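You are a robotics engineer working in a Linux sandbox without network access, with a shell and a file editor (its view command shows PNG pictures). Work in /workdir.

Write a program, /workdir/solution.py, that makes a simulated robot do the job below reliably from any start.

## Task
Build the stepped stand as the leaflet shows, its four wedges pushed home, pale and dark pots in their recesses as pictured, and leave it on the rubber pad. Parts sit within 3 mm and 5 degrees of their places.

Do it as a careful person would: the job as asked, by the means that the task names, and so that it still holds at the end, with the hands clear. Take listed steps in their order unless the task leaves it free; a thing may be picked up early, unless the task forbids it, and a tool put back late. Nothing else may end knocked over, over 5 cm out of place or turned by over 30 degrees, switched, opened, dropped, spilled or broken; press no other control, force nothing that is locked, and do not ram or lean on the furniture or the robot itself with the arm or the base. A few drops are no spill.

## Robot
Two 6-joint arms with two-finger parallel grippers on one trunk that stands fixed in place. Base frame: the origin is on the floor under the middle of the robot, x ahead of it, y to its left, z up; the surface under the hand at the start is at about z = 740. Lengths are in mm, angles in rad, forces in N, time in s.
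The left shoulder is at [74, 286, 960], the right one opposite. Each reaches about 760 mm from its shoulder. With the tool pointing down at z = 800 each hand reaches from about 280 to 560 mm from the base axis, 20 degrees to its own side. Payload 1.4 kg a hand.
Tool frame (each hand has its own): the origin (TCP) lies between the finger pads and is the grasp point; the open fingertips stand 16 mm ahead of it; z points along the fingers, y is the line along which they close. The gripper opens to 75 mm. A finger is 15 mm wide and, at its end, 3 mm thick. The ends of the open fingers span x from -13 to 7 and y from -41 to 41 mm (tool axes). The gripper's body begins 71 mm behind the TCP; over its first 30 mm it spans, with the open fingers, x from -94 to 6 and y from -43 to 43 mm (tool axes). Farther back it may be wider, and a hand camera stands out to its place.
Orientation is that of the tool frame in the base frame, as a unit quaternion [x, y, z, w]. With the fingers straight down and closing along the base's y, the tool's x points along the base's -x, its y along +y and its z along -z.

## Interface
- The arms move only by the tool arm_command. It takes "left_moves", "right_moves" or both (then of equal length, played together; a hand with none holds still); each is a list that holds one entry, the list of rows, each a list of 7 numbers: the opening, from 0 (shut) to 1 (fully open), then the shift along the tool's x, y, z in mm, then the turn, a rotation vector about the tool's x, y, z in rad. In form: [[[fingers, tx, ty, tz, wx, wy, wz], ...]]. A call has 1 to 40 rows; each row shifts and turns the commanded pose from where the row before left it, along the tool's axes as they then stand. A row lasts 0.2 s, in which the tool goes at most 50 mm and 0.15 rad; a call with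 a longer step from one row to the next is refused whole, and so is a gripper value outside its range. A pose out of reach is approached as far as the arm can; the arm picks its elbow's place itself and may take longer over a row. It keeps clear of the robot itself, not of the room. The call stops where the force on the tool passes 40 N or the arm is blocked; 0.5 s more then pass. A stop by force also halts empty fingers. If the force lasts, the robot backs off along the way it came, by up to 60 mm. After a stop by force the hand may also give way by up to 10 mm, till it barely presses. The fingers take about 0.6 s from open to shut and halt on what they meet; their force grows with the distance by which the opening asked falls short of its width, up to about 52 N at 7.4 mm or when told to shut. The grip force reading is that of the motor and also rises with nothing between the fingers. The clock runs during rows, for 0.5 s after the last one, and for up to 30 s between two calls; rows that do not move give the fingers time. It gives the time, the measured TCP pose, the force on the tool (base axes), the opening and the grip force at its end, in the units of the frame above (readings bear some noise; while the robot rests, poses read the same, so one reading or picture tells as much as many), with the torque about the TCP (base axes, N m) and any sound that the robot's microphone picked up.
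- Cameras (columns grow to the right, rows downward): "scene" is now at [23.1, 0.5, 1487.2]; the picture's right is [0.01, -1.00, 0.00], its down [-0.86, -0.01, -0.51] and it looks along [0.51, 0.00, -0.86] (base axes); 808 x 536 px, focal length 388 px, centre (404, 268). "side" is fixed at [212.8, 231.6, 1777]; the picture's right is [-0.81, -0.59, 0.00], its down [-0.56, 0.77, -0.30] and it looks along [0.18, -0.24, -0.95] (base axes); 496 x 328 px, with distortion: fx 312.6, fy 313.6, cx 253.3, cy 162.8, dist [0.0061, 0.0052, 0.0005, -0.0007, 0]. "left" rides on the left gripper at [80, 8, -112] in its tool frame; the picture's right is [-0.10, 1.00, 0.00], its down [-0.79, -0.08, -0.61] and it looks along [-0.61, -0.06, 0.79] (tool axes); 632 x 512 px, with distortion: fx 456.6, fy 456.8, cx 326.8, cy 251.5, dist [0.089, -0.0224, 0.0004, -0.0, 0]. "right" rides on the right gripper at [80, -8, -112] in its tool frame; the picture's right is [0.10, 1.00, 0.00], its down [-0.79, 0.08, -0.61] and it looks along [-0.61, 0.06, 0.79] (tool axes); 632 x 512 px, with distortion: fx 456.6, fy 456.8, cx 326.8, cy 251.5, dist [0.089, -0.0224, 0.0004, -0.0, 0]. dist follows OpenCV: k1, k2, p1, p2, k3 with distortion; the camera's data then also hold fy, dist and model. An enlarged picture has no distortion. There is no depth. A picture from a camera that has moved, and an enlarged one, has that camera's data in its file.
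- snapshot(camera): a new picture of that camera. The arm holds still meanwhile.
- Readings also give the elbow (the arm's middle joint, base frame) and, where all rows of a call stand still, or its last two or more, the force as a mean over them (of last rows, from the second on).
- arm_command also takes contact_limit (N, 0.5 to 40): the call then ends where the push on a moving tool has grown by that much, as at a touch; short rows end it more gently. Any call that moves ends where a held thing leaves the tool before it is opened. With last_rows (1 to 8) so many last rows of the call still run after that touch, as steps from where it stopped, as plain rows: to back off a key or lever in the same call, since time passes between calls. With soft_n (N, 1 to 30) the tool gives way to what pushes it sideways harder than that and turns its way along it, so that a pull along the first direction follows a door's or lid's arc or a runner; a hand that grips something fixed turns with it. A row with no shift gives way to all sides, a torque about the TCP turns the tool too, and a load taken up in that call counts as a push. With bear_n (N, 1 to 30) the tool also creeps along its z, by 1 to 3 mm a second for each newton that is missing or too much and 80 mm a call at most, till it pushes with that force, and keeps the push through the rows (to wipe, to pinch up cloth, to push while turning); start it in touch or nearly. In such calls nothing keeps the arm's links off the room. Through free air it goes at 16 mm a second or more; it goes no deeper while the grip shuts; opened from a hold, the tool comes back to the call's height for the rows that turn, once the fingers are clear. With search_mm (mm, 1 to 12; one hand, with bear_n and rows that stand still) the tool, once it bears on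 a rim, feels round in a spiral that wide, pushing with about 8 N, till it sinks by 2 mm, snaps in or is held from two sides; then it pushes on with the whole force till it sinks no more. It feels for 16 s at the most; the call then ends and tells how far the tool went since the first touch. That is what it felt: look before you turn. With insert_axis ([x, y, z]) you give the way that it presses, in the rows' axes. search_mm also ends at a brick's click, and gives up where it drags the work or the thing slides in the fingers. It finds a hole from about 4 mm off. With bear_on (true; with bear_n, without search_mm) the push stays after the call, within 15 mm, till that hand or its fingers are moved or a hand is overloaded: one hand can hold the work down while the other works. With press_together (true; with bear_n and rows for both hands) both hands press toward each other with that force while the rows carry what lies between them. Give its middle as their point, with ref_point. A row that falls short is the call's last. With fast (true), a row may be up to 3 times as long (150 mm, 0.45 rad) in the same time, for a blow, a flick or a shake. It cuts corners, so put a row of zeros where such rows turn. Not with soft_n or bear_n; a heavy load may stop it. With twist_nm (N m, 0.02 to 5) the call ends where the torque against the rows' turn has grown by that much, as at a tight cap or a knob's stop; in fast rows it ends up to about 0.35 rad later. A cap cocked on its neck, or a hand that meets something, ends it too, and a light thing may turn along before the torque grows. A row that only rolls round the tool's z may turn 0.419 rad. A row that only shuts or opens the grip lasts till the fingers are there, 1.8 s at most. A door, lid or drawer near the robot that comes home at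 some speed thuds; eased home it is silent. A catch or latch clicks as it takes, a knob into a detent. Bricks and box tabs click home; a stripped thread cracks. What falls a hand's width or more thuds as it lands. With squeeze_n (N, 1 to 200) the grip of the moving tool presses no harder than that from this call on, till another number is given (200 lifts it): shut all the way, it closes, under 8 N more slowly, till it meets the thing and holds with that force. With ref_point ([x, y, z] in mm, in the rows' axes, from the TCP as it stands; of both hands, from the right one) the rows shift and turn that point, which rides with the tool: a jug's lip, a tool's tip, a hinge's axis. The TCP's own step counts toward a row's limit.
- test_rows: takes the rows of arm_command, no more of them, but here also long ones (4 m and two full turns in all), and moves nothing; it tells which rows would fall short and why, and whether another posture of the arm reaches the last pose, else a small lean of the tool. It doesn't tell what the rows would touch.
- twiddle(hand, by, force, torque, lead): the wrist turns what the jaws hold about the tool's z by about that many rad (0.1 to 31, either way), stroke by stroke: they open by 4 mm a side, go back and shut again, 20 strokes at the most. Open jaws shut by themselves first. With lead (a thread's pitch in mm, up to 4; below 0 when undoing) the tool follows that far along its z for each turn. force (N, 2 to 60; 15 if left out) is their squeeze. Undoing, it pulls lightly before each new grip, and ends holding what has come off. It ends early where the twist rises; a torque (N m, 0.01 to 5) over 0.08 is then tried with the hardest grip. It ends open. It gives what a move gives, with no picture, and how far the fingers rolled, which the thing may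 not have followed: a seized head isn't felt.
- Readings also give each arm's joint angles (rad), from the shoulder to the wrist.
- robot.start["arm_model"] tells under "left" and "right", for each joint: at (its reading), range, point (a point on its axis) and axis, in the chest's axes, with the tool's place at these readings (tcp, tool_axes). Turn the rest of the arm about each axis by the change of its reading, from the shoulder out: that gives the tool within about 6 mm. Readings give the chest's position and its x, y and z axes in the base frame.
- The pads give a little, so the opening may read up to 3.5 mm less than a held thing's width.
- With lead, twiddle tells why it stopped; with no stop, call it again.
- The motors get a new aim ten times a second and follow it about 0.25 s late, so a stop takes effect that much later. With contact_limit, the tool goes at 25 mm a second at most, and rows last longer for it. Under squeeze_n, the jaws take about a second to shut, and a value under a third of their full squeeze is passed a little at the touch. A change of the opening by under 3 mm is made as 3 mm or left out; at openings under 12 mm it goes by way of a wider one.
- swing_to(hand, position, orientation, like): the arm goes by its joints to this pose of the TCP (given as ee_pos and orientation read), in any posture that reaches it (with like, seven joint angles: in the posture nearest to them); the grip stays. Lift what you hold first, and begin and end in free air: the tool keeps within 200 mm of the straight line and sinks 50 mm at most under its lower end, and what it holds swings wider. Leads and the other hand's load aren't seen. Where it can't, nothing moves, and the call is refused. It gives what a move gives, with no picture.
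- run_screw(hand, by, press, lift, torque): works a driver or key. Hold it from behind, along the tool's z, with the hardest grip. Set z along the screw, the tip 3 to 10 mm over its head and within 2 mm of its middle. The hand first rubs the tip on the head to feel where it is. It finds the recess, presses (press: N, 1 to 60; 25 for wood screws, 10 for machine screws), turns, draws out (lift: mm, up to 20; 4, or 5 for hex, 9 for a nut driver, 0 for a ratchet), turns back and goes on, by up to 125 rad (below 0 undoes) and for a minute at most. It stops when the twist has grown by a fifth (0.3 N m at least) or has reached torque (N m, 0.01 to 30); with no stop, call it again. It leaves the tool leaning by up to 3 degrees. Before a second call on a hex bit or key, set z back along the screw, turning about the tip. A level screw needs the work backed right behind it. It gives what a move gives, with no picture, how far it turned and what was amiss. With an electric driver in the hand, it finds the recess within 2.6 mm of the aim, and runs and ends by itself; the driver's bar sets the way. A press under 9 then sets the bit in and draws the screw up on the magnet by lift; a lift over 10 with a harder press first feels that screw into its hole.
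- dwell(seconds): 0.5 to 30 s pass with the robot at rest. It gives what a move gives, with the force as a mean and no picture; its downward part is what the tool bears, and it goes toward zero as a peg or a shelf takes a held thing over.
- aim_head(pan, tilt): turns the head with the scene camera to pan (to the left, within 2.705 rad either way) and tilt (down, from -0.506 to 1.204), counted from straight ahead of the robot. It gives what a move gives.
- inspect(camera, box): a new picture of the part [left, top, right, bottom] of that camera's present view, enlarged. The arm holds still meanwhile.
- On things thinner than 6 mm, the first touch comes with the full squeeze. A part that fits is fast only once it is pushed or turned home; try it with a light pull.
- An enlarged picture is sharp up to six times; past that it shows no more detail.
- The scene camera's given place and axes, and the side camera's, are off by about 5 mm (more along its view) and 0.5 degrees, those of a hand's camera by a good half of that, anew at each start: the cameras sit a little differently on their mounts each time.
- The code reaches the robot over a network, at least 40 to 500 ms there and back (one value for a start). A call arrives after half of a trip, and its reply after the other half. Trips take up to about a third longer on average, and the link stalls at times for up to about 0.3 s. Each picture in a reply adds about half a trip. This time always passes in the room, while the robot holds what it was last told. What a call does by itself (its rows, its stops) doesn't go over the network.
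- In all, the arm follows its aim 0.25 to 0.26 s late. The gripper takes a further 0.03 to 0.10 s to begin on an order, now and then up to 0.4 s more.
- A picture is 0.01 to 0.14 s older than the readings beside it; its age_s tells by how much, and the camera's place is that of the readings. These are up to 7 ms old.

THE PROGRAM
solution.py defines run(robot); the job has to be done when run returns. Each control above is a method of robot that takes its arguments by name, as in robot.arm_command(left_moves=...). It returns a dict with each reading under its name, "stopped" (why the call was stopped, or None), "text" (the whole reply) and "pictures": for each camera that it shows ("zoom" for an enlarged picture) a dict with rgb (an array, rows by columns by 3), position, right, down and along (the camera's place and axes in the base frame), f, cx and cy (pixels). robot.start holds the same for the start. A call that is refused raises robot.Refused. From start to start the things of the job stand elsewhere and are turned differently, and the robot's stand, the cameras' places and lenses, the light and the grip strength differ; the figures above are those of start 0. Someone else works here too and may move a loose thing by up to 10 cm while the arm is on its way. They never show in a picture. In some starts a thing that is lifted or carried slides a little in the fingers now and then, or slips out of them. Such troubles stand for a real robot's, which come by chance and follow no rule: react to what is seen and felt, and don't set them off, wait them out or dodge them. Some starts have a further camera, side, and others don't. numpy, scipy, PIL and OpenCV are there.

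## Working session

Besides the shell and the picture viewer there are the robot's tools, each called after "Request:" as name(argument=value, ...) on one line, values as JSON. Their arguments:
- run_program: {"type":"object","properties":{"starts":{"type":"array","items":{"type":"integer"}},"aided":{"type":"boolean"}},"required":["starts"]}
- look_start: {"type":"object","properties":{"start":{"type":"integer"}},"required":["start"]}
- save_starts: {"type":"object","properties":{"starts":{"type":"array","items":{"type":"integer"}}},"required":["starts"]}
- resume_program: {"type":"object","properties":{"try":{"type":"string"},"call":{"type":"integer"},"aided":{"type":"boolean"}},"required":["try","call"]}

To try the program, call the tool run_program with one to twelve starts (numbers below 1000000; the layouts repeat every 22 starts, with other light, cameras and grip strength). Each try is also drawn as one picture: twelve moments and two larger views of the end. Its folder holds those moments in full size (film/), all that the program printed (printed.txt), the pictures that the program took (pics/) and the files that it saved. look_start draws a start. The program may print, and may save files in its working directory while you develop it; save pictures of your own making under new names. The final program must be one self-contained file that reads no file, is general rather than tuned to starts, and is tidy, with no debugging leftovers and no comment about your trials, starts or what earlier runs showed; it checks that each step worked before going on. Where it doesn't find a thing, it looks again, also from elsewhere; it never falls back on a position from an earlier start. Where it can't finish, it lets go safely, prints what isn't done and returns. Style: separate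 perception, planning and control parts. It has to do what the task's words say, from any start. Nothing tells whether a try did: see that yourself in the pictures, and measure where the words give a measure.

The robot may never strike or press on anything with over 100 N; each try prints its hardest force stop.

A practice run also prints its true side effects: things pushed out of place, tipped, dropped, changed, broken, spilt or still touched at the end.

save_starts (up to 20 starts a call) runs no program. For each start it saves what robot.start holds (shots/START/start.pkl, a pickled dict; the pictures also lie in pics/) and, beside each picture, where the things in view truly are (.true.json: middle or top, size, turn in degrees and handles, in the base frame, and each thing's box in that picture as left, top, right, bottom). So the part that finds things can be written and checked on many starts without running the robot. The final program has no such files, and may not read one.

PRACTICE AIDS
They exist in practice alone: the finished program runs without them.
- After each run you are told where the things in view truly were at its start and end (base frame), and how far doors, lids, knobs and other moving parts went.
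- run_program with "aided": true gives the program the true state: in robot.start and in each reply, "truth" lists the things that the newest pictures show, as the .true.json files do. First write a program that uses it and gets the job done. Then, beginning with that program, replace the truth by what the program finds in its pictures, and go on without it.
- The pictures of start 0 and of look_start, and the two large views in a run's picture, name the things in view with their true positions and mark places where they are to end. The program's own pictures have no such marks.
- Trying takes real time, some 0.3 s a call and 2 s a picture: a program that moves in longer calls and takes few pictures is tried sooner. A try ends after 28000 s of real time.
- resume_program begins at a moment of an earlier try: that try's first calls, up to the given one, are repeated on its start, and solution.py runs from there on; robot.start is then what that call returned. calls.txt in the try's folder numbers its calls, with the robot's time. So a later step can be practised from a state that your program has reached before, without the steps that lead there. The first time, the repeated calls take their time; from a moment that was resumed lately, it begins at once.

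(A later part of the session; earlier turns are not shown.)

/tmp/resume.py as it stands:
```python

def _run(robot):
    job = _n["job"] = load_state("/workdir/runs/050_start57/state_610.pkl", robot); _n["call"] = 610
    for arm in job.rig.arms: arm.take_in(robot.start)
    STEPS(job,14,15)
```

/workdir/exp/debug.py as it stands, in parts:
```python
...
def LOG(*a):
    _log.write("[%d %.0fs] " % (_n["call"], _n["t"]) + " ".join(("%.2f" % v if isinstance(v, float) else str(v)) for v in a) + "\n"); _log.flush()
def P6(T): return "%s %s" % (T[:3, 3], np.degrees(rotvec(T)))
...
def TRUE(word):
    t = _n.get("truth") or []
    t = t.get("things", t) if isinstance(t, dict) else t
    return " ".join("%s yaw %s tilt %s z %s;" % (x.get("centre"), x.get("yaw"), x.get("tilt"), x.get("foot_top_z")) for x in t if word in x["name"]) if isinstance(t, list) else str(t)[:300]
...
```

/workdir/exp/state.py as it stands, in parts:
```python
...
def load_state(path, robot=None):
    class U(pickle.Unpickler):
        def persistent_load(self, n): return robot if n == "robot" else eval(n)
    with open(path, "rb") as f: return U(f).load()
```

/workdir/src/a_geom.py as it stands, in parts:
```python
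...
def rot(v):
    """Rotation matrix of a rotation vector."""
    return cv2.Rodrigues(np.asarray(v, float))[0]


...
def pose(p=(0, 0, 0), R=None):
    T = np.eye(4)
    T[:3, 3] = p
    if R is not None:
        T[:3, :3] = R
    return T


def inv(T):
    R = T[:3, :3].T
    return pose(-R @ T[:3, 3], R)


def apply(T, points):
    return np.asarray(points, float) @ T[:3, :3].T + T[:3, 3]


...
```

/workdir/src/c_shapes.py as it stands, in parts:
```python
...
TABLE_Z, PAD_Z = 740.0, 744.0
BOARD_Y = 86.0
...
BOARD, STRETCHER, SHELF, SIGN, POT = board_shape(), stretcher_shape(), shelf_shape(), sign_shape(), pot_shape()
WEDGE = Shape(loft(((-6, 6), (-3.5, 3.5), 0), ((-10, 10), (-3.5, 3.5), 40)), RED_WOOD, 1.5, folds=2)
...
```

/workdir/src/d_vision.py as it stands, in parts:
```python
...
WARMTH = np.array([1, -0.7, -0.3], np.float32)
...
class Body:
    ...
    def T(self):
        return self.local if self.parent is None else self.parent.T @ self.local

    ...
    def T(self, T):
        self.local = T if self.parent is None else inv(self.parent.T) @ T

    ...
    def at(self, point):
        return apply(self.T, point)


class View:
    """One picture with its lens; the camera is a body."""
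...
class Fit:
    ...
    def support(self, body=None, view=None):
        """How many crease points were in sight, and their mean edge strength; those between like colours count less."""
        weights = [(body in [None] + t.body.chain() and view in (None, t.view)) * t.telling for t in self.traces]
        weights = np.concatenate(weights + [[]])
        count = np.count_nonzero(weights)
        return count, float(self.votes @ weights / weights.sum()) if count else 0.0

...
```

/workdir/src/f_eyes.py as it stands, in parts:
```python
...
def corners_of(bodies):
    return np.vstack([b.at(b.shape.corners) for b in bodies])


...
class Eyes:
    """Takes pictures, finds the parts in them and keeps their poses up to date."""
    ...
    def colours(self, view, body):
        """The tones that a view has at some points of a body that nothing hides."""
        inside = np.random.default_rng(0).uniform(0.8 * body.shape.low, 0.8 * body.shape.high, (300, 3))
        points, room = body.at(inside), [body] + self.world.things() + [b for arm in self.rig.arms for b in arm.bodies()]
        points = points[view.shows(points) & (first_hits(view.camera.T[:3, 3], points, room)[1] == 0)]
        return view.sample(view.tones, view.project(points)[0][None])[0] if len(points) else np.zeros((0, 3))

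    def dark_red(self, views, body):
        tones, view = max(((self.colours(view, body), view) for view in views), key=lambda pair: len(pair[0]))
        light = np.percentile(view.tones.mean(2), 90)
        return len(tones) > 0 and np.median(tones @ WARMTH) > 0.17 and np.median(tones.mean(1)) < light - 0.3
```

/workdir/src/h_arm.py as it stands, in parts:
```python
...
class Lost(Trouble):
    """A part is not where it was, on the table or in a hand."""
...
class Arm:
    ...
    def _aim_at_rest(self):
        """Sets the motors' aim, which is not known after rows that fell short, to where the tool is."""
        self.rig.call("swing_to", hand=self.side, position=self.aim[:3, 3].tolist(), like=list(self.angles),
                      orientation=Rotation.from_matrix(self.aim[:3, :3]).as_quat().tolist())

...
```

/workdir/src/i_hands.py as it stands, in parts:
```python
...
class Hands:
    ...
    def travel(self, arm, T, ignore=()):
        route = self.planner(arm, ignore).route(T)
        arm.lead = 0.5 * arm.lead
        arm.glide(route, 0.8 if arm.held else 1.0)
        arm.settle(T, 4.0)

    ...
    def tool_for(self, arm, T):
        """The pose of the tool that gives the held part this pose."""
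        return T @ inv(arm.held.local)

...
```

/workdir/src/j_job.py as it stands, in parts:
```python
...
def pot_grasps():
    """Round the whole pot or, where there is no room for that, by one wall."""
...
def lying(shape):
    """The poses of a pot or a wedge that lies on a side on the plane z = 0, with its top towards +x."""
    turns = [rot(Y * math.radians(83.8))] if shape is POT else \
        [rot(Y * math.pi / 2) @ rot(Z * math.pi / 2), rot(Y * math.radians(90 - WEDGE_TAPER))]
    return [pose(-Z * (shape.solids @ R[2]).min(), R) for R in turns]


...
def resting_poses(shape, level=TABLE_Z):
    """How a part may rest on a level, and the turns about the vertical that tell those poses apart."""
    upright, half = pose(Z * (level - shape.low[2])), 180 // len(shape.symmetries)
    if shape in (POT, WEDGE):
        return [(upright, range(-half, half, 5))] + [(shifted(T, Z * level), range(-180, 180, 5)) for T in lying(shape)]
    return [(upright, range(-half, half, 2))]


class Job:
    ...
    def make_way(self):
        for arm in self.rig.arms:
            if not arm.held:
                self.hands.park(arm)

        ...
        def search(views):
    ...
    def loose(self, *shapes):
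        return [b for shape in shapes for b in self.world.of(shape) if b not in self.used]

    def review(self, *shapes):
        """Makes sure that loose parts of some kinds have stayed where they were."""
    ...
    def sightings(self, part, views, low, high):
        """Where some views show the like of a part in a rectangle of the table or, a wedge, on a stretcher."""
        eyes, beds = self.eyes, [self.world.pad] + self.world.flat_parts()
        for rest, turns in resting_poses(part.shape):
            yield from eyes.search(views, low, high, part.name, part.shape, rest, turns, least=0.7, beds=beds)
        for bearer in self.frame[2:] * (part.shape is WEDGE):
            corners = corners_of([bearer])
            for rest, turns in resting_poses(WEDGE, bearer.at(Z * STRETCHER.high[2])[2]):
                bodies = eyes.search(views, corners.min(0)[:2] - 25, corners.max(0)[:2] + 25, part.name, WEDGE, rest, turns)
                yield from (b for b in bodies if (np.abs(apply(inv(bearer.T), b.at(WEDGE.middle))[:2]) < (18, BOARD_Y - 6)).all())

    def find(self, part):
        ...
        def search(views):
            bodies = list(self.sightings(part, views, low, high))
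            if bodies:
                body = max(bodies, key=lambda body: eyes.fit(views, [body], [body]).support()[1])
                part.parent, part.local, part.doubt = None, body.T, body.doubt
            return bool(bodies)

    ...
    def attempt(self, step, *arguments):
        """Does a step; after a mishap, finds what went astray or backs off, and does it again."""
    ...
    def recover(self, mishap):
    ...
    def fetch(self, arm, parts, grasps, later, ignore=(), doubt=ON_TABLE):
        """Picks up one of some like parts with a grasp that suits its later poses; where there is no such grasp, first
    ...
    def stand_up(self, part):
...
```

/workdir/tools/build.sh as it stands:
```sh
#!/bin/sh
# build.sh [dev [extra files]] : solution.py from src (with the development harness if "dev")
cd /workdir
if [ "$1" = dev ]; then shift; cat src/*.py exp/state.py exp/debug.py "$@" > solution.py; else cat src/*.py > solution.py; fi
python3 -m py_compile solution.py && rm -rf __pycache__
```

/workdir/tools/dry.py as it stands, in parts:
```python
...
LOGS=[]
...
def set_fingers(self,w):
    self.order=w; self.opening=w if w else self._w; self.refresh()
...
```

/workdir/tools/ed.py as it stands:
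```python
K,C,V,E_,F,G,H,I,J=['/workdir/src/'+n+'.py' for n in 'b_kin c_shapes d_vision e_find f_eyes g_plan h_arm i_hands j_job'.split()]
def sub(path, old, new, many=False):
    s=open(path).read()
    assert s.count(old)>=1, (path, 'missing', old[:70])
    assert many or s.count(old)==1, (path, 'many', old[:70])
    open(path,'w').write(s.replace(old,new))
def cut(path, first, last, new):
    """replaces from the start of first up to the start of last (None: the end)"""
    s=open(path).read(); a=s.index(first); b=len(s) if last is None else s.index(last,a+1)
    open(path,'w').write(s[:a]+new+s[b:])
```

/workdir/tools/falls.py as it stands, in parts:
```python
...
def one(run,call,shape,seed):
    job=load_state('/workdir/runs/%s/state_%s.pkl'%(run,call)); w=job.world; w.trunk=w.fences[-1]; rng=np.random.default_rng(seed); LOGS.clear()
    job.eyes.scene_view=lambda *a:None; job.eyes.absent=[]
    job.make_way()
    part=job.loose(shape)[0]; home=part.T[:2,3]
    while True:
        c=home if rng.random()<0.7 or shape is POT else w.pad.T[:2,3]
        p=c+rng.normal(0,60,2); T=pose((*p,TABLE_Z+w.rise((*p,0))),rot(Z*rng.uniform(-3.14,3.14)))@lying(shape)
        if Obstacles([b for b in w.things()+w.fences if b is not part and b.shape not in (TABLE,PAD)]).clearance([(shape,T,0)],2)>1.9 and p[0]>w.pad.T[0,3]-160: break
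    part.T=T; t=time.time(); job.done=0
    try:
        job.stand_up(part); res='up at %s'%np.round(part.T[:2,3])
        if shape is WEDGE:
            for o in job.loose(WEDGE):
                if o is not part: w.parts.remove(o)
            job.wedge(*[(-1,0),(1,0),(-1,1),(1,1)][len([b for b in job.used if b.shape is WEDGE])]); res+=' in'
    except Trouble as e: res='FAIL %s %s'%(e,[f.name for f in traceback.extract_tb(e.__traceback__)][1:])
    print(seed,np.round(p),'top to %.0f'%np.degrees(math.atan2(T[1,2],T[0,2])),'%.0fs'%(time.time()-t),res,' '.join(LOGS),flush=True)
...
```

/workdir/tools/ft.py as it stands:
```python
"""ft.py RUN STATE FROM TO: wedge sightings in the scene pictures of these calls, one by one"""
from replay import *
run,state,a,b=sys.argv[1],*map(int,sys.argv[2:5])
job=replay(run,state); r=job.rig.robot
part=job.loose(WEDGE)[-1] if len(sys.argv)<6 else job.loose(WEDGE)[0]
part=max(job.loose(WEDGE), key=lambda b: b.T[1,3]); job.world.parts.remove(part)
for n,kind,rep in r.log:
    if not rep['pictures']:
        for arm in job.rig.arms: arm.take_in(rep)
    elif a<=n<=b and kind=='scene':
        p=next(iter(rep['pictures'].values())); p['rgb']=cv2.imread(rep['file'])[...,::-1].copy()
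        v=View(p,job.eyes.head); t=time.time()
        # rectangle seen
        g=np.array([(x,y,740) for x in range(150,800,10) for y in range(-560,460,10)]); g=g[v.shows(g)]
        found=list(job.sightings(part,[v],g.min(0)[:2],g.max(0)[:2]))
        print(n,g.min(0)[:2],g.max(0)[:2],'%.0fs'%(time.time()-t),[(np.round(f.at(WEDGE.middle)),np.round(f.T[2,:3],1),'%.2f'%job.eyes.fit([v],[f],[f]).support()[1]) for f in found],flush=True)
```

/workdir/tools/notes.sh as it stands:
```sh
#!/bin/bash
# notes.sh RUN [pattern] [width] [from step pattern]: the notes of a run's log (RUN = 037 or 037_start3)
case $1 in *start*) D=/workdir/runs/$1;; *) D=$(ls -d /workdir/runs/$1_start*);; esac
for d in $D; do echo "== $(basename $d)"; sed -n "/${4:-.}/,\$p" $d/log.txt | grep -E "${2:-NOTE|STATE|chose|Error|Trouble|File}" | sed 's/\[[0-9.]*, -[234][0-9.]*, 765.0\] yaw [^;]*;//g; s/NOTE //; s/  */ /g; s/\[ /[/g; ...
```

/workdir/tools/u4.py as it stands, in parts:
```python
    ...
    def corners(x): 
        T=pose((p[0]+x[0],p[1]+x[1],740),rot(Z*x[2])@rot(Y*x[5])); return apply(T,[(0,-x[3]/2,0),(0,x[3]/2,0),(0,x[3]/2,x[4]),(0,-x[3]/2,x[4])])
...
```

View /tmp/v.jpg

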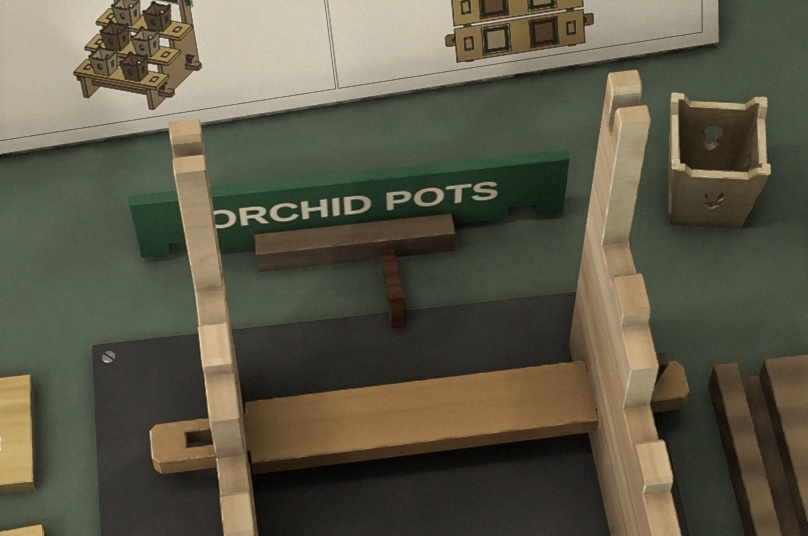

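```bash
cd /workdir/tools && cat > /tmp/p.py <<'EOF'
import re
s=open('ft.py').read()
s=s.replace("v=View(p,job.eyes.head); t=time.time()","""v=View(p,job.eyes.head); t=time.time()
        def dr(views,body,old=Eyes.dark_red):
            c=job.eyes.colours(v,body); ok=old(job.eyes,views,body)
            print('    ',np.round(body.at(WEDGE.middle)),np.round(body.T[2,:3],1),len(c),'%.2f %.2f %.2f'%(np.median(c@WARMTH),np.median(c.mean(1)),np.percentile(v.tones.mean(2),90)) if len(c) else '',ok,'%d %.2f'%last[0].support(body))
            return ok
        job.eyes.dark_red=dr
        last=[None]
        def ft(*a,old=Eyes.fit): last[0]=old(job.eyes,*a); return last[0]
        job.eyes.fit=ft""")
open('ft2.py','w').write(s)
EOF
python3 /tmp/p.py && python3 ft2.py 052_start63 553 586 597 2>&1 | cut -c1-120 | tail -32
```

```text
     [502. -65. 750.] [-1.   0.   0.2] 298 0.44 3.94 5.02 True 63 0.95
     [282.  30. 797.] [0.1 0.  1. ] 239 0.38 3.71 5.02 True 61 0.76
     [283.   4. 781.] [-0.  1.  0.] 275 0.35 4.34 5.02 True 36 0.66
     [ 395. -207.  781.] [-0.  1.  0.] 284 0.26 4.33 5.02 True 57 0.67
586 [ 210 -430] [700 200] 3s [(array([502., -65., 750.]), array([-1. ,  0. ,  0.2]), '0.95'), (array([283.,   4., 781.])
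     [586.  29. 744.] [-0.  1.  0.] 52 0.20 4.82 4.88 False 44 0.91
     [501. -65. 750.] [-1.   0.   0.2] 298 0.44 3.95 4.88 True 70 0.89
     [ 296. -128.  781.] [-0.  1. -0.] 207 0.34 4.80 4.88 False 31 0.91
587 [ 300 -280] [630 120] 2s [(array([501., -65., 750.]), array([-1. ,  0. ,  0.2]), '0.95')]
     [ 291. -213.  748.] [-1.   0.   0.1] 0  False 28 0.89
588 [ 190 -310] [520 130] 2s []
     [490.  24. 748.] [-0.  1.  0.] 21 0.20 4.66 5.15 True 37 0.87
     [502. -65. 750.] [-1.   0.   0.2] 298 0.44 3.94 5.15 True 61 0.94
589 [ 350 -310] [720 130] 2s [(array([490.,  24., 748.]), array([-0.,  1.,  0.]), '0.03'), (array([502., -65., 750.]), a
     [ 279. -206.  781.] [-0.  1.  0.] 285 0.25 4.33 4.82 True 54 0.65
591 [ 190 -310] [520 130] 2s []
     [489.  24. 748.] [-0.  1. -0.] 23 0.19 4.64 5.14 True 26 0.88
     [501. -65. 750.] [-1.   0.   0.2] 298 0.44 3.94 5.14 True 58 0.94
592 [ 350 -310] [720 130] 2s [(array([489.,  24., 748.]), array([-0.,  1., -0.]), '0.46'), (array([501., -65., 750.]), a
     [283.   5. 781.] [-0.  1.  0.] 260 0.35 4.30 4.82 True 33 0.69
596 [ 190 -310] [520 130] 2s [(array([283.,   5., 781.]), array([-0.,  1.,  0.]), '0.69')]
     [502. -65. 750.] [-1.   0.   0.2] 298 0.45 3.94 5.14 True 63 0.91
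597 [ 350 -310] [720 130] 2s [(array([502., -65., 750.]), array([-1. ,  0. ,  0.2]), '0.93')]
```

```bash
cd /workdir && cat > /tmp/e3.py <<'EOF'
exec(open('/workdir/tools/ed.py').read())
sub(F, "return len(tones) > 0 and np.median(tones @ WARMTH) > 0.17 and np.median(tones.mean(1)) < light - 0.3",
       "return len(tones) > 100 and np.median(tones @ WARMTH) > 0.24 and np.median(tones.mean(1)) < light - 0.5")
sub(J, '''            corners = corners_of([bearer])
            for rest, turns in resting_poses(WEDGE, bearer.at(Z * STRETCHER.high[2])[2]):
                bodies = eyes.search(views, corners.min(0)[:2] - 25, corners.max(0)[:2] + 25, part.name, WEDGE, rest, turns)
                yield from (b for b in bodies if (np.abs(apply(inv(bearer.T), b.at(WEDGE.middle))[:2]) < (18, BOARD_Y - 6)).all())
''', '''            corners = corners_of([bearer])[:, :2]
            for rest, turns in resting_poses(WEDGE, bearer.at(Z * STRETCHER.high[2])[2]):
                for body in eyes.search(views, corners.min(0) - 25, corners.max(0) + 25, part.name, WEDGE, rest, turns, least=0.75):
                    if (np.abs(apply(inv(bearer.T), body.at(WEDGE.middle))[:2]) < (18, BOARD_Y - 6)).all():
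                        yield body
''')
EOF
python3 /tmp/e3.py && tools/build.sh dev && cd tools && sed -i 's/@lying(shape)/@lying(shape)[seed%len(lying(shape))]/' falls.py && python3 ft.py 052_start63 553 586 597 2>&1 | cut -c1-150 | tail -8; cat > /tmp/t63.py <<'EOF'
from dry import *
job=load_state('/workdir/runs/052_start63/state_553.pkl'); w=job.world; w.trunk=w.fences[-1]; LOGS.clear()
job.eyes.scene_view=lambda *a:None; job.eyes.absent=[]; job.make_way(); job.done=0
part=job.loose(WEDGE)[0]
part.T=pose((482,-65,TABLE_Z+4),rot(Z*0.05))@lying(WEDGE)[1]; print(part.at(WEDGE.middle))
t=time.time()
try: job.stand_up(part); print('up',part.T[:3,3])
except Trouble as e: print('FAIL',e)
print(time.time()-t,LOGS)
EOF
cp /tmp/t63.py t63.py; python3 t63.py; timeout 500 python3 falls.py 052_start63 553 WEDGE 1,3,5,7,9,11 | cut -c1-170
```

```text
586 [ 210 -430] [700 200] 4s [(array([502., -65., 750.]), array([-1. ,  0. ,  0.2]), '0.95')]
587 [ 300 -280] [630 120] 2s [(array([501., -65., 750.]), array([-1. ,  0. ,  0.2]), '0.95')]
588 [ 190 -310] [520 130] 3s []
589 [ 350 -310] [720 130] 2s [(array([502., -65., 750.]), array([-1. ,  0. ,  0.2]), '0.94')]
591 [ 190 -310] [520 130] 2s []
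592 [ 350 -310] [720 130] 2s [(array([501., -65., 750.]), array([-1. ,  0. ,  0.2]), '0.93')]
596 [ 190 -310] [520 130] 3s []
597 [ 350 -310] [720 130] 2s [(array([502., -65., 750.]), array([-1. ,  0. ,  0.2]), '0.93')]
[501.88 -64.01 751.96]
up [289.99 -68.64 777.14]
13.951459169387817 ['rwe114/-8', 'rwe67/-10']Traceback (most recent call last):
  File "/workdir/tools/falls.py", line 22, in <module>
    for s in (map(int,n.split(',')) if ',' in n else range(int(n))): one(run,call,globals()[shape],s)
                                                                     ~~~^^^^^^^^^^^^^^^^^^^^^^^^^^^^^
  File "/workdir/tools/falls.py", line 10, in one
    p=c+rng.normal(0,60,2); T=pose((*p,TABLE_Z+w.rise((*p,0))),rot(Z*rng.uniform(-3.14,3.14)))@lying(shape)[seed%len(lying(shape))]
                                               ^^^^^^
AttributeError: 'World' object has no attribute 'rise'
```

```bash
cd /workdir/tools && sed -i 's/T=pose((\*p,TABLE_Z+w.rise((\*p,0))),rot(Z\*rng.uniform(-3.14,3.14)))@lying(shape)\[seed%len(lying(shape))\]/T=bedded(shape,pose((*p,TABLE_Z),rot(Z*rng.uniform(-3.14,3.14)))@lying(shape)[seed%len(lying(shape))],[w.pad])/' falls.py && (timeout 500 python3 falls.py 052_start63 553 WEDGE 1,3,5,7 | cut -c1-170 & timeout 500 python3 falls.py 052_start63 553 WEDGE 0,2,9,11 | cut -c1-170; wait); cat resume.sh; cat ../exp/debug.py | head -80
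```

```text
1 [ 545. -443.] top to -33 4s FAIL the wedge can't be stood up ['stand_up'] 
3 [564. -36.] top to 6 11s up at [290. -69.] in rwe120/-8 rwe67/-10 lwe52/-2
5 [ 525. -444.] top to -164 4s FAIL the wedge can't be stood up ['stand_up'] 
7 [ 459. -407.] top to 116 4s FAIL the wedge can't be stood up ['stand_up'] 
0 [386.  29.] top to 83 4s FAIL the wedge can't be stood up ['stand_up'] 
2 [ 487. -435.] top to -147 4s FAIL the wedge can't be stood up ['stand_up'] 
9 [ 670. -361.] top to 102 4s FAIL the wedge can't be stood up ['stand_up'] 
11 [ 600. -337.] top to -170 12s up at [290. -69.] in rwe72/-3 rwe60/-2 lwe52/-2
#!/bin/sh
# resume.sh RUNDIR CALL 'python statements using job' [extra]: solution.py that goes on from a saved state
cd /workdir
cat > /tmp/resume.py <<F

def _run(robot):
    job = _n["job"] = load_state("/workdir/runs/$1/state_$2.pkl", robot); _n["call"] = $2
    for arm in job.rig.arms: arm.take_in(robot.start)
    $3
F
tools/build.sh dev $4 /tmp/resume.py


# ======== development harness ========
import time, traceback, pickle
np.set_printoptions(precision=1, suppress=True, linewidth=200)
_log = open("log.txt", "w"); _n = dict(call=0, fit=0, t=0.0)
def LOG(*a):
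    _log.write("[%d %.0fs] " % (_n["call"], _n["t"]) + " ".join(("%.2f" % v if isinstance(v, float) else str(v)) for v in a) + "\n"); _log.flush()
def P6(T): return "%s %s" % (T[:3, 3], np.degrees(rotvec(T)))
Job.note = Hands.note = lambda self, *a: LOG("NOTE", *a)
_moves, _aims, _truths = [], {}, []
_goal = {}
_play = Arm.play
def play(self, poses, *a):
    _goal[self.side] = poses[-1]
    return _play(self, poses, *a)
Arm.play = play
_send = Arm._send
def send(self, aims, **k):
    _aims[self.side] = [self.kin.inverse(T) for T in aims]
    return _send(self, aims, **k)
Arm._send = send
_replies = open("replies.pkl", "wb")
def _record(name, r):
    r = {k: v for k, v in r.items() if k != "truth"}
    r["pictures"] = {k: {a: b for a, b in p.items() if a != "rgb"} for k, p in r.get("pictures", {}).items()}
    pickle.dump((_n["call"], name, r), _replies); _replies.flush()
_call = Rig.call
def call(self, name, **kw):
    r = _call(self, name, **kw); _n["call"] += 1; _n["t"] = r["t"]; _record(name, r)
    extra = [l for l in r["text"].split("\n") if l and not l.startswith(("t:", "left_", "right_", "chest", "head", "left joints", "right joints"))]
    if name == "arm_command":
        for a in self.arms:
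            if a.side + "_moves" in kw:
                _moves.append(dict(side=a.side, q=a.q, held=a.held and a.held.name, aims=_aims.get(a.side), n=_n["call"], F=a.force, goal=a.side in _goal and a.posture(_goal[a.side]), lead=a.lead, sense=a.sense, miss=a.side in _goal and gap(a.tool.T, _goal[a.side])[0]))
                LOG(" ", a.side[0], len(kw[a.side + "_moves"][0]), "at", a.tool.T[:3, 3], "miss", (gap(a.tool.T, _goal[a.side])[0] if a.side in _goal else ""), "F", a.force, "o", a.opening, *extra)
    else: LOG(name, *extra)
    return r
Rig.call = call
_pic = Rig.picture
def picture(self, camera, box=None):
    _n["call"] += 1
    r = self.robot.snapshot(camera=camera) if box is None else self.robot.inspect(camera=camera, box=box)
    _record(camera, r); _n["truth"] = r.get("truth"); _truths.append((_n["call"], _n["t"], camera, _n["truth"], {a.side: (a.tool.T, a.held and a.held.name) for a in self.arms}))
    return next(iter(r["pictures"].values()))
def TRUE(word):
    t = _n.get("truth") or []
    t = t.get("things", t) if isinstance(t, dict) else t
    return " ".join("%s yaw %s tilt %s z %s;" % (x.get("centre"), x.get("yaw"), x.get("tilt"), x.get("foot_top_z")) for x in t if word in x["name"]) if isinstance(t, list) else str(t)[:300]
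Rig.picture = picture
def _draw(fit, view):
    im = np.clip(255 * (view.rgb[..., ::-1] / 255.) ** (1 / 1.3), 0, 255).astype(np.uint8).copy(); k = 0
    for t in fit.traces:
        v = fit.votes[k:k + len(t)]; k += len(t)
        if t.view is not view: continue
        for p, s in zip(view.project(t.body.at(t.local))[0], v):
            c = (0, 255, 0) if s > 0.5 else (0, 255, 255) if s > 0.2 else (0, 0, 255)
            cv2.circle(im, tuple(int(x) for x in np.rint(p * 16)), 14, c, -1, cv2.LINE_AA, 4)
    return im
_solve = Fit.solve
def solve(self):
    t0 = time.process_time(); _solve(self); _n["fit"] += 1; self.number = _n["fit"]
    LOG("  fit %d %.1fs" % (_n["fit"], time.process_time() - t0), " ".join("%d/%.2f" % self.support(view=v) for v in self.views[:3]), "|",
        "; ".join("%s %d/%.2f d%s %s" % (b.name, *self.support(b), d[:3], np.degrees(d[3:])) for b, d in list(zip(self.free, self.state.reshape(-1, 6)))[:4]))
    if len(self.views) <= 3 and self.traces:
        for i, v in enumerate(self.views): cv2.imwrite("f%03d_%d.jpg" % (_n["fit"], i), _draw(self, v), [cv2.IMWRITE_JPEG_QUALITY, 88])
    return self
Fit.solve = solve
_SAVE = ('attempt',)
def _trace(cls, name):
    f = getattr(cls, name)
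    def g(self, *a, **k):
        t0 = time.process_time()
        LOG(">", name, *[getattr(v, "name", getattr(v, "side", "")) for v in a])
        if cls is Job and name in _SAVE:
            save_state(self, "state_%d.pkl" % _n["call"]); LOG("STATE", a[0].__name__, *a[1:], "step", self.done)
        r = f(self, *a, **k)
        if name == "choose": LOG("  chose", r and (r.point, "lean %.0f" % np.degrees(np.arccos(-r.T[2, 2])), "merit %.1f" % r.merit), "%.1fs" % (time.process_time() - t0))
        if name == "route": LOG("  route", [np.round(T[:3, 3]).tolist() for T in r], "%.1fs" % (time.process_time() - t0))
        return r
```

```bash
cd /workdir && tools/resume.sh 052_start63 553 'job.done=13; part=job.loose(WEDGE)[0]; part.T=pose((414.6,-66.2,777.1)); job.recover(Lost(part)); STEPS(job,13,14)' && sed -n 80,130p exp/debug.py && grep -n "^585\|^ *585" runs/052_start63/calls.txt | cut -c1-100
```

```text
        return r
    g.__name__ = name; setattr(cls, name, g)
for _c, _names in ((Job, [n for n, f in vars(Job).items() if callable(f) and not isinstance(f, staticmethod) and n not in ("note", "__init__", "bridge", "end_joints", "wedge_joints", "slacken", "loose", "steps", "around", "room_at", "tenon_ends", "make_way")]), (Hands, ("choose", "take", "let_go")), (Planner, ("route",))):
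    for _m in _names: _trace(_c, _m)
_Job_init = Job.__init__
def _init(self, robot):
    _Job_init(self, robot); _n["job"] = self
Job.__init__ = _init
_run = run
def run(robot):
    try: _run(robot)
    except BaseException:
        LOG('\n'.join(l for l in traceback.format_exc().split('\n') if l.strip(' ~^') and ' in g' not in l and 'f(self, *a' not in l)); print(_n["call"], "step", _n["job"].done, traceback.format_exc().strip().split('\n')[-1][-120:])
    save_state(_n["job"], "state_%d.pkl" % _n["call"]); _n["job"].rig.picture("scene")
    for b in _n["job"].world.things(): LOG("END", b.name, P6(b.T))
    pickle.dump(_moves, open("moves.pkl", "wb")); pickle.dump(_truths, open("truths.pkl", "wb"))
    LOG("cpu %.0f" % time.process_time())
_wary = Eyes.wary_fit
def wary(self, *a):
    r = _wary(self, *a); LOG("  took", "calm" if r.number < _n["fit"] else "WIDE", r.number); return r
Eyes.wary_fit = wary
_looks = []
_learn = Calibration.learn
def learn(self, seen, doubt):
    _looks.append(dict(n=_n["call"], side="left" if self.kin.base[1] > 0 else "right", q=self.q, read=self.read, seen=seen, doubt=doubt, prior=self.true_pose(), before=self.tool_doubt(), play=self.play,
                       F=[a.force for a in _n["job"].rig.arms if a.calibration is self][0], held=[a.held and a.held.name for a in _n["job"].rig.arms if a.calibration is self][0]))
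    pickle.dump(_looks, open("looks.pkl", "wb"))
    return _learn(self, seen, doubt)
Calibration.learn = learn
def STEPS(job, a, b):
    for job.done, s in list(enumerate(job.steps()))[a:b]: job.attempt(*s[1:])
585:585 866.6 s arm_command
```

Request:
resume_program(try="052_start63", call=585, aided=true)

```text
start 63: the program ran to its end; ended at 871 s after 5 calls; force stops 0; side effects: none; picture: runs/053_start63/film.png
truly, at the start (base frame, mm): rubber pad top [365.0, -50.0, 744.0], turned -90.0 degrees; stepped side board middle [350.0, -229.0, 847.0], turned 0.0 degrees; stepped side board middle [350.0, -281.0, 847.0], turned 0.0 degrees; tenoned stretcher middle [514.0, 218.0, 746.0], turned -92.0 degrees; tenoned stretcher middle [568.0, 205.0, 746.0], turned -91.0 degrees; wedge middle [520.0, -309.0, 765.0], turned 0.0 degrees; wedge middle [520.0, -343.0, 765.0], turned 0.0 degrees; wedge middle [520.0, -377.0, 765.0], turned 0.0 degrees; wedge middle [520.0, -411.0, 765.0], turned 0.0 degrees; step shelf middle [265.0, 220.0, 745.0], turned -85.0 degrees; pale little pot middle [347.0, -370.0, 768.0], turned 27.0 degrees; dark little pot middle [450.0, -338.0, 768.0], turned 30.0 degrees; step shelf middle [356.0, 216.0, 745.0], turned -86.0 degrees; dark little pot middle [655.0, -386.0, 768.0], turned -136.0 degrees; pale little pot middle [540.0, -233.0, 768.0], turned 169.0 degrees; step shelf middle [445.0, 222.0, 745.0], turned -90.0 degrees
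truly, at the end (base frame, mm): rubber pad top [365.0, -50.0, 744.0], turned -90.0 degrees; stepped side board middle [355.0, -154.0, 847.0], turned 1.0 degrees; stepped side board middle [353.0, 17.0, 847.0], turned 1.0 degrees; tenoned stretcher middle [414.0, -68.0, 772.0], turned -89.0 degrees; tenoned stretcher middle [290.0, -69.0, 772.0], turned -89.0 degrees; wedge middle [291.0, -169.0, 777.0], turned 91.0 degrees; wedge middle [289.0, 31.0, 779.0], turned -89.0 degrees; wedge middle [415.0, -168.0, 780.0], turned -89.0 degrees; wedge middle [501.0, -66.0, 751.0], turned 0.0 degrees; step shelf middle [265.0, 220.0, 745.0], turned -85.0 degrees; pale little pot middle [347.0, -370.0, 768.0], turned 27.0 degrees; dark little pot middle [450.0, -338.0, 768.0], turned 30.0 degrees; step shelf middle [356.0, 216.0, 745.0], turned -86.0 degrees; dark little pot middle [655.0, -386.0, 768.0], turned -136.0 degrees; pale little pot middle [540.0, -233.0, 768.0], turned 169.0 degrees; step shelf middle [445.0, 222.0, 745.0], turned -90.0 degrees
556 step 13 <run_path>.Trouble: it found no way there; nothing moved
```

```bash
cd /workdir && tail -25 runs/053_start63/log.txt | cut -c1-200; cat src/h_arm.py
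```

```text
[557 870s] END pad [364.7 -49.2 744. ] [ 0.   0.  -0.3]
[557 870s] END table [364.7 -49.2 744. ] [ 0.   0.  -0.3]
[557 870s] END rack [ 349.5 -254.   740. ] [-0.   0.  -0.2]
[557 870s] END sign holder [540.2 -49.9 740. ] [ 0.  -0.  -0.3]
[557 870s] END leaflet [627.2 -51.2 740. ] [ 0.  -0.   3.5]
[557 870s] END wedge holder [ 518.9 -359.8  740. ] [-0.  -0.  -0.3]
[557 870s] END board [353.   19.2 744. ] [-0.1  0.   1.3]
[557 870s] END board [ 354.7 -153.9  744. ] [-0.3  0.   0.5]
[557 870s] END shelf [357.6 217.2 740. ] [-0.  -0.   3.7]
[557 870s] END shelf [266.9 221.6 740. ] [-0.  -0.   4.8]
[557 870s] END shelf [446.3 223.  740. ] [ 0.  -0.  -0.6]
[557 870s] END stretcher [414.4 -66.8 771.3] [-0.1 -1.4  0.3]
[557 870s] END stretcher [289.6 -68.5 771.1] [-0.1  1.1  0.3]
[557 870s] END pot [ 259.9 -338.9  740. ] [ -0.    0.  -21.7]
[557 870s] END pot [ 539.3 -232.7  740. ] [  0.    0.  -11.5]
[557 870s] END pot [ 652.5 -386.1  740. ] [ -0.    0.  -46.1]
[557 870s] END pot [ 345.8 -369.   740. ] [-0.   0.  27.1]
[557 870s] END pot [ 427.  -423.6  740. ] [0.  0.  6.3]
[557 870s] END pot [ 447.9 -337.   740. ] [-0.   0.  29.8]
[557 870s] END sign [540.4 -49.8 745. ] [ 0.  -0.5 -0.3]
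[557 870s] END wedge [ 289.4 -168.2  758.2] [ 5.3 -5.1 90.9]
[557 870s] END wedge [288.9  29.3 758.5] [ -4.5  -5.5 -89.3]
[557 870s] END wedge [ 415.  -165.5  761.5] [ 3.4 -5.6 90.2]
[557 870s] END wedge [414.6 -66.2 777.1] [0. 0. 0.]
[557 870s] cpu 1


# ---------------------------------------------------------------- control

class Lost(Trouble):
    """A part is not where it was, on the table or in a hand."""

    def __init__(self, part):
        super().__init__("the %s went astray" % part.name)
        self.part = part


class Rig:
    """The link to the robot; every reply brings both arms up to date."""

    def __init__(self, robot):
        self.robot = robot
        self.arms = self.left, self.right = Arm(self, "left"), Arm(self, "right")

    def call(self, name, **arguments):
        try:
            reply = getattr(self.robot, name)(**arguments)
        except self.robot.Refused as refusal:
            raise Trouble(str(refusal))
        for arm in self.arms:
            arm.take_in(reply)
        return reply

    def picture(self, camera, box=None):
        reply = self.robot.snapshot(camera=camera) if box is None else self.robot.inspect(camera=camera, box=box)
        return next(iter(reply["pictures"].values()))


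class Arm:
    """One arm. Poses given to it and told by it are true poses in the room, not readings."""

    STROKE = 75.0
    STIFFNESS = np.array([80.0, 80, 80, 10, 10, 10]) * 1000
    WRIST_GIVE = 0.003    # the turn of the hand that no reading shows, for each newton across its fingers

    def __init__(self, rig, side):
        start = rig.robot.start
        self.rig, self.side, self.sign = rig, side, 1 if side == "left" else -1
        self.kin = Kinematics(start["arm_model"][side], np.array(start["chest position"]))
        self.calibration = Calibration(self.kin, self.kin.inverse(hand_pose((400, 150 * self.sign, 820), X)))
        self.tool = Body("hand", palm_shape(self.sign), np.eye(4))
        self.tool.surprise = spread(3.5, 0.6)
        self.fingers = [Body("finger", shape, np.eye(4), self.tool) for shape in FINGERS]
        self.link_solids = link_solids(self.kin)
        self.links = [Body("link", shape, T) for shape, T in self.link_solids]
        self.held = self.grasp = self.grip_width = self.source = self.effort = self.load = None
        self.take_in(start)
        self.camera = Body("camera", None, inv(self.read) @ camera_pose(start["pictures"][side]), self.tool,
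                           spread((3, 3, 5), 0.35))
        self.aim, self.order = self.read, min(self.opening, self.STROKE)
        self.lead, self.sense, self.friction = np.zeros(6), np.zeros(6), np.array([2.5, 3.5, 2, 2.5, 3, 3.5]) / 1000

    def take_in(self, reply):
        self.angles = reply[self.side + "_joint angles"]
        self.q = np.array(self.angles)[[0, 1, 3, 4, 5, 6]]
        told = pose(reply[self.side + "_ee_pos"], Rotation.from_quat(reply[self.side + "_orientation"]).as_matrix())
        self.read = between(told, self.kin.forward(self.q), 0.5)
        self.opening = reply[self.side + "_opening"]
        self.force = np.array(reply[self.side + "_ft_force"])
        self.calibration.follow(self.q, self.read)
        self.refresh()

    def refresh(self):
        self.tool.T = self.calibration.true_pose()
        for finger, (_, T) in zip(self.fingers, finger_poses(self.opening)):
            finger.local = T
        for link, frame, (_, T) in zip(self.links, self.kin.frames(self.q)[1:], self.link_solids):
            link.T = frame @ T

    def bodies(self):
        return [self.tool] + self.fingers + self.links

    def posture(self, T):
        return self.calibration.posture_for(T)

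    def slack(self, T):
        return self.kin.slack(self.posture(T))

    def solids(self, T, opening):
        """The shapes of the hand and the links, their poses and their berths, if the tool were at this pose."""
        frames = self.kin.frames(self.posture(T))[1:]
        return [(shape, T @ local, 0) for shape, local in finger_poses(opening)] + [(self.tool.shape, T, 4)] \
            + [(shape, frame @ local, 6) for frame, (shape, local) in zip(frames, self.link_solids)]

    def _send(self, aims, **options):
        """Plays rows through the given aims."""
        rows = []
        for aim in aims:
            d, w = gap(self.aim, aim)
            n = 1 + int(max(np.linalg.norm(d) / 48, np.linalg.norm(w) / 0.145))
            for i in range(n):
                step = inv(between(self.aim, aim, i / n)) @ between(self.aim, aim, (i + 1) / n)
                rows.append([self.order / self.STROKE, *map(float, step[:3, 3]), *map(float, rotvec(step))])
            self.aim = aim
        for i in range(0, len(rows), 40):
            reply = self.rig.call("arm_command", **{self.side + "_moves": [rows[i:i + 40]]}, **options)
            stopped = reply["stopped"] or "out of reach" in reply["text"] and "out of reach"
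            if stopped:
                self.aim, self.lead = self.read, np.zeros(6)
                if not reply["stopped"]:
                    self._aim_at_rest()
                break
        for arm in self.rig.arms:
            if arm.held and (arm.opening < arm.grip_width - 3 or arm is self and "left the tool" in reply["text"]):
                raise Lost(arm.held)
        return stopped

    def _aim_at_rest(self):
        """Sets the motors' aim, which is not known after rows that fell short, to where the tool is."""
        self.rig.call("swing_to", hand=self.side, position=self.aim[:3, 3].tolist(), like=list(self.angles),
                      orientation=Rotation.from_matrix(self.aim[:3, :3]).as_quat().tolist())

    def play(self, poses, efforts=None):
        """Sends the tool through poses, one to a row, and each with its own effort if these are given; tells why it was
        stopped, if it was."""
        postures = [self.posture(T) for T in poses]
        if any(q is None for q in postures):
            raise Trouble("a place is out of reach")
        aims = []
        for before, q, self.effort in zip([self.q] + postures, postures, efforts or [self.effort] * len(poses)):
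            self.sense = np.clip(self.sense + (q - before) / 0.003, -1, 1)
            aims.append(self.kin.forward(q + self.lead + self.friction * self.sense + self._strain(q)))
        return self._send(aims)

    def _strain(self, q):
        """How far the soft joints must be asked beyond a posture to bear the load and to exert the effort there, each
        a force and the point of the tool at which it acts."""
        wrench = np.zeros(6)
        for force, point in filter(None, (self.load, self.effort)):
            wrench += np.r_[force, np.cross(self.kin.forward(q)[:3, :3] @ point, force)]
        return self.kin.jacobian(q).T @ wrench / self.STIFFNESS

    def bear(self):
        """Takes the held part's weight."""
        weight, centre = self.held.shape.heft
        self.load = weight * Z, apply(self.held.local, centre)

    def glide(self, waypoints, pace=1.0):
        """Goes along straight lines through the waypoints, gently at their ends."""
        poses, A = [], self.tool.T
        for B in waypoints:
            d, w = gap(A, B)
            n = math.ceil(max(np.linalg.norm(d) / 26, np.linalg.norm(w) / 0.085) / pace + 0.6)
            poses += [between(A, B, 0.5 - 0.5 * math.cos(math.pi * i / n)) for i in range(1, n + 1)]
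            A = B
        stopped = self.play(poses + [A] * 2)
        if stopped:
            raise Trouble("the %s arm was stopped: %s" % (self.side, stopped))

    def swing(self, T):
        """Goes to a pose with all joints turning evenly, so that none comes to its end on the way."""
        turn = self.posture(T) - self.q
        shares = 0.5 - 0.5 * np.cos(np.linspace(0, math.pi, 5 + int(np.abs(turn).max() / 0.06)))
        self.play([self.kin.forward(self.q + s * turn) for s in shares[1:]] + [T] * 2)

    def correct(self, T):
        """Learns from how the tool has missed the pose that it was sent to."""
        weights = np.array([1, 1, 1, 120, 120, 120])
        miss = np.linalg.lstsq(self.kin.jacobian(self.q) * weights[:, None], np.concatenate(gap(self.tool.T, T)) * weights,
                               rcond=0.02)[0]
        self.lead = self.lead + 0.6 * miss * min(1, 0.04 / np.abs(miss).max())
        self.lead *= min(1, 0.05 / np.abs(self.lead).max())

    def settle(self, T, within=0.8, point=(0, 0, 0), tries=3):
        """Works off what friction and load leave between the tool, at a point of it, and a pose; never by force."""
        for _ in range(tries):
            miss = apply(T, point) - self.tool.at(point)
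            if np.linalg.norm(miss) < within and np.linalg.norm(gap(self.tool.T, T)[1]) < 0.012 * within:
                return
            if np.linalg.norm(miss) > 6 and self.force @ unit(miss) < -10:
                self.relax()
                raise Trouble("the %s arm has met something" % self.side)
            self.correct(T)
            self.play([T] * 3)

    def move(self, T, within=0.8, point=(0, 0, 0), pace=0.5):
        self.glide([T], pace)
        self.settle(T, within, point)

    def retreat(self, way, slack=0.08, pace=0.5):
        """Shifts the tool, drawing it back along its fingers instead as far as the reach demands."""
        T = self.tool.T
        poses = [shifted(T, (1 - share) * way - share * np.linalg.norm(way) * T[:3, 2]) for share in (0, 0.25, 0.5, 0.75, 1)]
        self.glide([next((T for T in poses if self.slack(T) > slack), max(poses, key=self.slack))], pace)

    def sink(self, height):
        """Goes down by so much, or until it touches."""
        self._send([shifted(self.aim, -Z * height)], contact_limit=6)

    def set_fingers(self, width):
        self.order = float(np.clip(width, 0, self.STROKE))
        self._send([self.aim])

    def relax(self):
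        """Lets the tool stop pressing on anything."""
        self.sense, self.lead, self.effort, self.load = np.zeros(6), 0.5 * self.lead, None, None
        self.play([self.tool.T] * 2)
```

```bash
cd /workdir && grep -v END runs/053_start63/log.txt | cut -c1-260 | head -30; cat runs/053_start63/calls.txt | tail -6; cat exp/state.py
```

```text
[553 0s] > recover 
[554 868s]   l 2 at [ 309.2  403.9 1006.4] miss [-4.7 -1.5 -3. ] F [-0.9 -0.5 -0.8] o 18.70
[555 869s]   l 3 at [ 313.6  405.5 1008.8] miss [-4.4 -1.7 -2.4] F [-0.2  0.1 -0.2] o 18.70
[556 870s]   r 13 at [ 321.8 -426.  1101.4] miss [-31.5  25.8 -87.2] F [-3.3  7.9 -5.9] o 18.70 right hand out of reach, approached as far as the arm can: row 5 (row 5: joint 4 at its end (1 is at the shoulder); short by 24.0 mm and 0.105 rad)
[556 870s] Traceback (most recent call last):
  File "solution.py", line 1199, in call
    reply = getattr(self.robot, name)(**arguments)
Refused: it found no way there; nothing moved
During handling of the above exception, another exception occurred:
Traceback (most recent call last):
  File "solution.py", line 2729, in run
    try: _run(robot)
  File "solution.py", line 2754, in _run
    job.done=13; part=job.loose(WEDGE)[0]; part.T=pose((414.6,-66.2,777.1)); job.recover(Lost(part)); STEPS(job,13,14)
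  File "solution.py", line 2011, in recover
    self.hands.withdraw(arm)
  File "solution.py", line 1460, in withdraw
    arm.relax()
  File "solution.py", line 1379, in relax
    self.play([self.tool.T] * 2)
  File "solution.py", line 2655, in play
    return _play(self, poses, *a)
  File "solution.py", line 1305, in play
    return self._send(aims)
  File "solution.py", line 2660, in send
    return _send(self, aims, **k)
584 862.1 s arm_command
585 866.6 s arm_command
586 867.6 s arm_command
587 868.8 s arm_command
588 870.4 s arm_command
589 870.6 s snapshot


import pickle
def _known(): return {id(v): k for k, v in globals().items() if isinstance(v, Shape) or (isinstance(v, type) and v.__module__ == Job.__module__)} | {id(f): "FINGERS[%d]" % i for i, f in enumerate(FINGERS)}
def save_state(job, path):
    names = _known() | {id(job.rig.robot): "robot"}
    class P(pickle.Pickler):
        def persistent_id(self, o): return names.get(id(o))
    with open(path, "wb") as f: P(f).dump(job)
def load_state(path, robot=None):
    class U(pickle.Unpickler):
        def persistent_load(self, n): return robot if n == "robot" else eval(n)
    with open(path, "rb") as f: return U(f).load()
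```

```bash
cd /workdir && cat > exp/reaim.py <<'EOF'

def REAIM(job):
    for arm in job.rig.arms:
        arm.aim, arm.order = arm.read, arm.opening
        arm._aim_at_rest()
EOF
tools/resume.sh 052_start63 553 'REAIM(job); job.done=13; part=job.loose(WEDGE)[0]; part.T=pose((414.6,-66.2,777.1)); job.recover(Lost(part)); STEPS(job,13,14)' exp/reaim.py
```

```text
(no output)
```

Request:
resume_program(try="052_start63", call=585, aided=true)

```text
start 63: the program ran to its end; ended at 1046 s after 122 calls; force stops 0; side effects: none; picture: runs/054_start63/film.png
truly, at the start (base frame, mm): rubber pad top [365.0, -50.0, 744.0], turned -90.0 degrees; stepped side board middle [350.0, -229.0, 847.0], turned 0.0 degrees; stepped side board middle [350.0, -281.0, 847.0], turned 0.0 degrees; tenoned stretcher middle [514.0, 218.0, 746.0], turned -92.0 degrees; tenoned stretcher middle [568.0, 205.0, 746.0], turned -91.0 degrees; wedge middle [520.0, -309.0, 765.0], turned 0.0 degrees; wedge middle [520.0, -343.0, 765.0], turned 0.0 degrees; wedge middle [520.0, -377.0, 765.0], turned 0.0 degrees; wedge middle [520.0, -411.0, 765.0], turned 0.0 degrees; step shelf middle [265.0, 220.0, 745.0], turned -85.0 degrees; pale little pot middle [347.0, -370.0, 768.0], turned 27.0 degrees; dark little pot middle [450.0, -338.0, 768.0], turned 30.0 degrees; step shelf middle [356.0, 216.0, 745.0], turned -86.0 degrees; dark little pot middle [655.0, -386.0, 768.0], turned -136.0 degrees; pale little pot middle [540.0, -233.0, 768.0], turned 169.0 degrees; step shelf middle [445.0, 222.0, 745.0], turned -90.0 degrees
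truly, at the end (base frame, mm): rubber pad top [365.0, -50.0, 744.0], turned -90.0 degrees; stepped side board middle [356.0, -153.0, 847.0], turned 1.0 degrees; stepped side board middle [353.0, 18.0, 847.0], turned 1.0 degrees; tenoned stretcher middle [414.0, -67.0, 773.0], turned -89.0 degrees; tenoned stretcher middle [290.0, -69.0, 772.0], turned -89.0 degrees; wedge middle [292.0, -169.0, 777.0], turned 91.0 degrees; wedge middle [288.0, 31.0, 779.0], turned -88.0 degrees; wedge middle [416.0, -167.0, 781.0], turned -89.0 degrees; wedge middle [412.0, 33.0, 778.0], turned -89.0 degrees; step shelf middle [265.0, 220.0, 745.0], turned -85.0 degrees; pale little pot middle [347.0, -370.0, 768.0], turned 27.0 degrees; dark little pot middle [450.0, -338.0, 768.0], turned 30.0 degrees; step shelf middle [356.0, 216.0, 745.0], turned -86.0 degrees; dark little pot middle [655.0, -386.0, 768.0], turned -136.0 degrees; pale little pot middle [540.0, -233.0, 768.0], turned 169.0 degrees; step shelf middle [445.0, 222.0, 745.0], turned -90.0 degrees
```

```bash
cd /workdir && tools/notes.sh 054_start63 "TROUBLE|found|left" 150 | tail -5; cat >> exp/reaim.py <<'EOF'

def DROP(job, which, to, tilt, height):
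    hands, arm = job.hands, job.right
    w = job.loose(WEDGE)
    for p in w: p.T = pose((482, -65, TABLE_Z + 4)) @ lying(WEDGE)[1]; job.used.append(p)
    job.make_way(); job.review(POT)
    part = min(job.loose(POT), key=lambda b: np.linalg.norm(b.T[:2, 3] - which))
    job.fetch(arm, [part], pot_grasps(), [])
    T = pose((*to, TABLE_Z + height), rot(np.radians(tilt)) @ part.T[:3, :3])
    hands.travel(arm, hands.tool_for(arm, T))
    try: arm.set_fingers(75)
    except Lost: pass
    job.attempt(lambda: None)
    mishap = Lost(part)
    for _ in range(3):
        try: job.recover(mishap); break
        except Trouble as t: LOG("NOTE TROUBLE", t); mishap = t
    LOG("NOTE final", P6(part.T), TRUE("pot"))
EOF
tools/resume.sh 052_start63 553 'REAIM(job); job.done=13; DROP(job,(346,-369),(350,-385),(0,42,0),50); DROP(job,(539,-233),(560,-240),(35,0,0),60)' exp/reaim.py
```

```text
[620 966s] > choose left wedge 
[620 966s] > take left wedge 
[669 1039s] > leave left stand 
[669 1039s] > let_go left stand 
[674 1044s] left wedge True 19.72 [0.7 -0.5 -1.3] [-0.2 0.2 -0.7] [292, -169, 777] yaw 91.0 tilt 5 z [756, 798]; [288, 31, 779] yaw -88.0 tilt 5 z [75
```

Request:
resume_program(try="052_start63", call=585, aided=true)

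```text
start 63: the program ran to its end; ended at 907 s after 30 calls; force stops 0; side effects: none; picture: runs/055_start63/film.png
truly, at the start (base frame, mm): rubber pad top [365.0, -50.0, 744.0], turned -90.0 degrees; stepped side board middle [350.0, -229.0, 847.0], turned 0.0 degrees; stepped side board middle [350.0, -281.0, 847.0], turned 0.0 degrees; tenoned stretcher middle [514.0, 218.0, 746.0], turned -92.0 degrees; tenoned stretcher middle [568.0, 205.0, 746.0], turned -91.0 degrees; wedge middle [520.0, -309.0, 765.0], turned 0.0 degrees; wedge middle [520.0, -343.0, 765.0], turned 0.0 degrees; wedge middle [520.0, -377.0, 765.0], turned 0.0 degrees; wedge middle [520.0, -411.0, 765.0], turned 0.0 degrees; step shelf middle [265.0, 220.0, 745.0], turned -85.0 degrees; pale little pot middle [347.0, -370.0, 768.0], turned 27.0 degrees; dark little pot middle [450.0, -338.0, 768.0], turned 30.0 degrees; step shelf middle [356.0, 216.0, 745.0], turned -86.0 degrees; dark little pot middle [655.0, -386.0, 768.0], turned -136.0 degrees; pale little pot middle [540.0, -233.0, 768.0], turned 169.0 degrees; step shelf middle [445.0, 222.0, 745.0], turned -90.0 degrees
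truly, at the end (base frame, mm): rubber pad top [365.0, -50.0, 744.0], turned -90.0 degrees; stepped side board middle [355.0, -154.0, 847.0], turned 1.0 degrees; stepped side board middle [353.0, 17.0, 847.0], turned 1.0 degrees; tenoned stretcher middle [414.0, -68.0, 772.0], turned -89.0 degrees; tenoned stretcher middle [290.0, -69.0, 772.0], turned -89.0 degrees; wedge middle [291.0, -169.0, 777.0], turned 91.0 degrees; wedge middle [289.0, 31.0, 779.0], turned -89.0 degrees; wedge middle [415.0, -168.0, 780.0], turned -89.0 degrees; wedge middle [501.0, -66.0, 751.0], turned 0.0 degrees; step shelf middle [265.0, 220.0, 745.0], turned -85.0 degrees; pale little pot middle [339.0, -381.0, 768.0], turned 2.0 degrees; dark little pot middle [450.0, -338.0, 768.0], turned 30.0 degrees; step shelf middle [356.0, 216.0, 745.0], turned -86.0 degrees; dark little pot middle [655.0, -386.0, 768.0], turned -136.0 degrees; pale little pot middle [601.0, -296.0, 768.0], turned 172.0 degrees; step shelf middle [445.0, 222.0, 745.0], turned -90.0 degrees
582 step 13 <run_path>.Lost: the pot went astray
```

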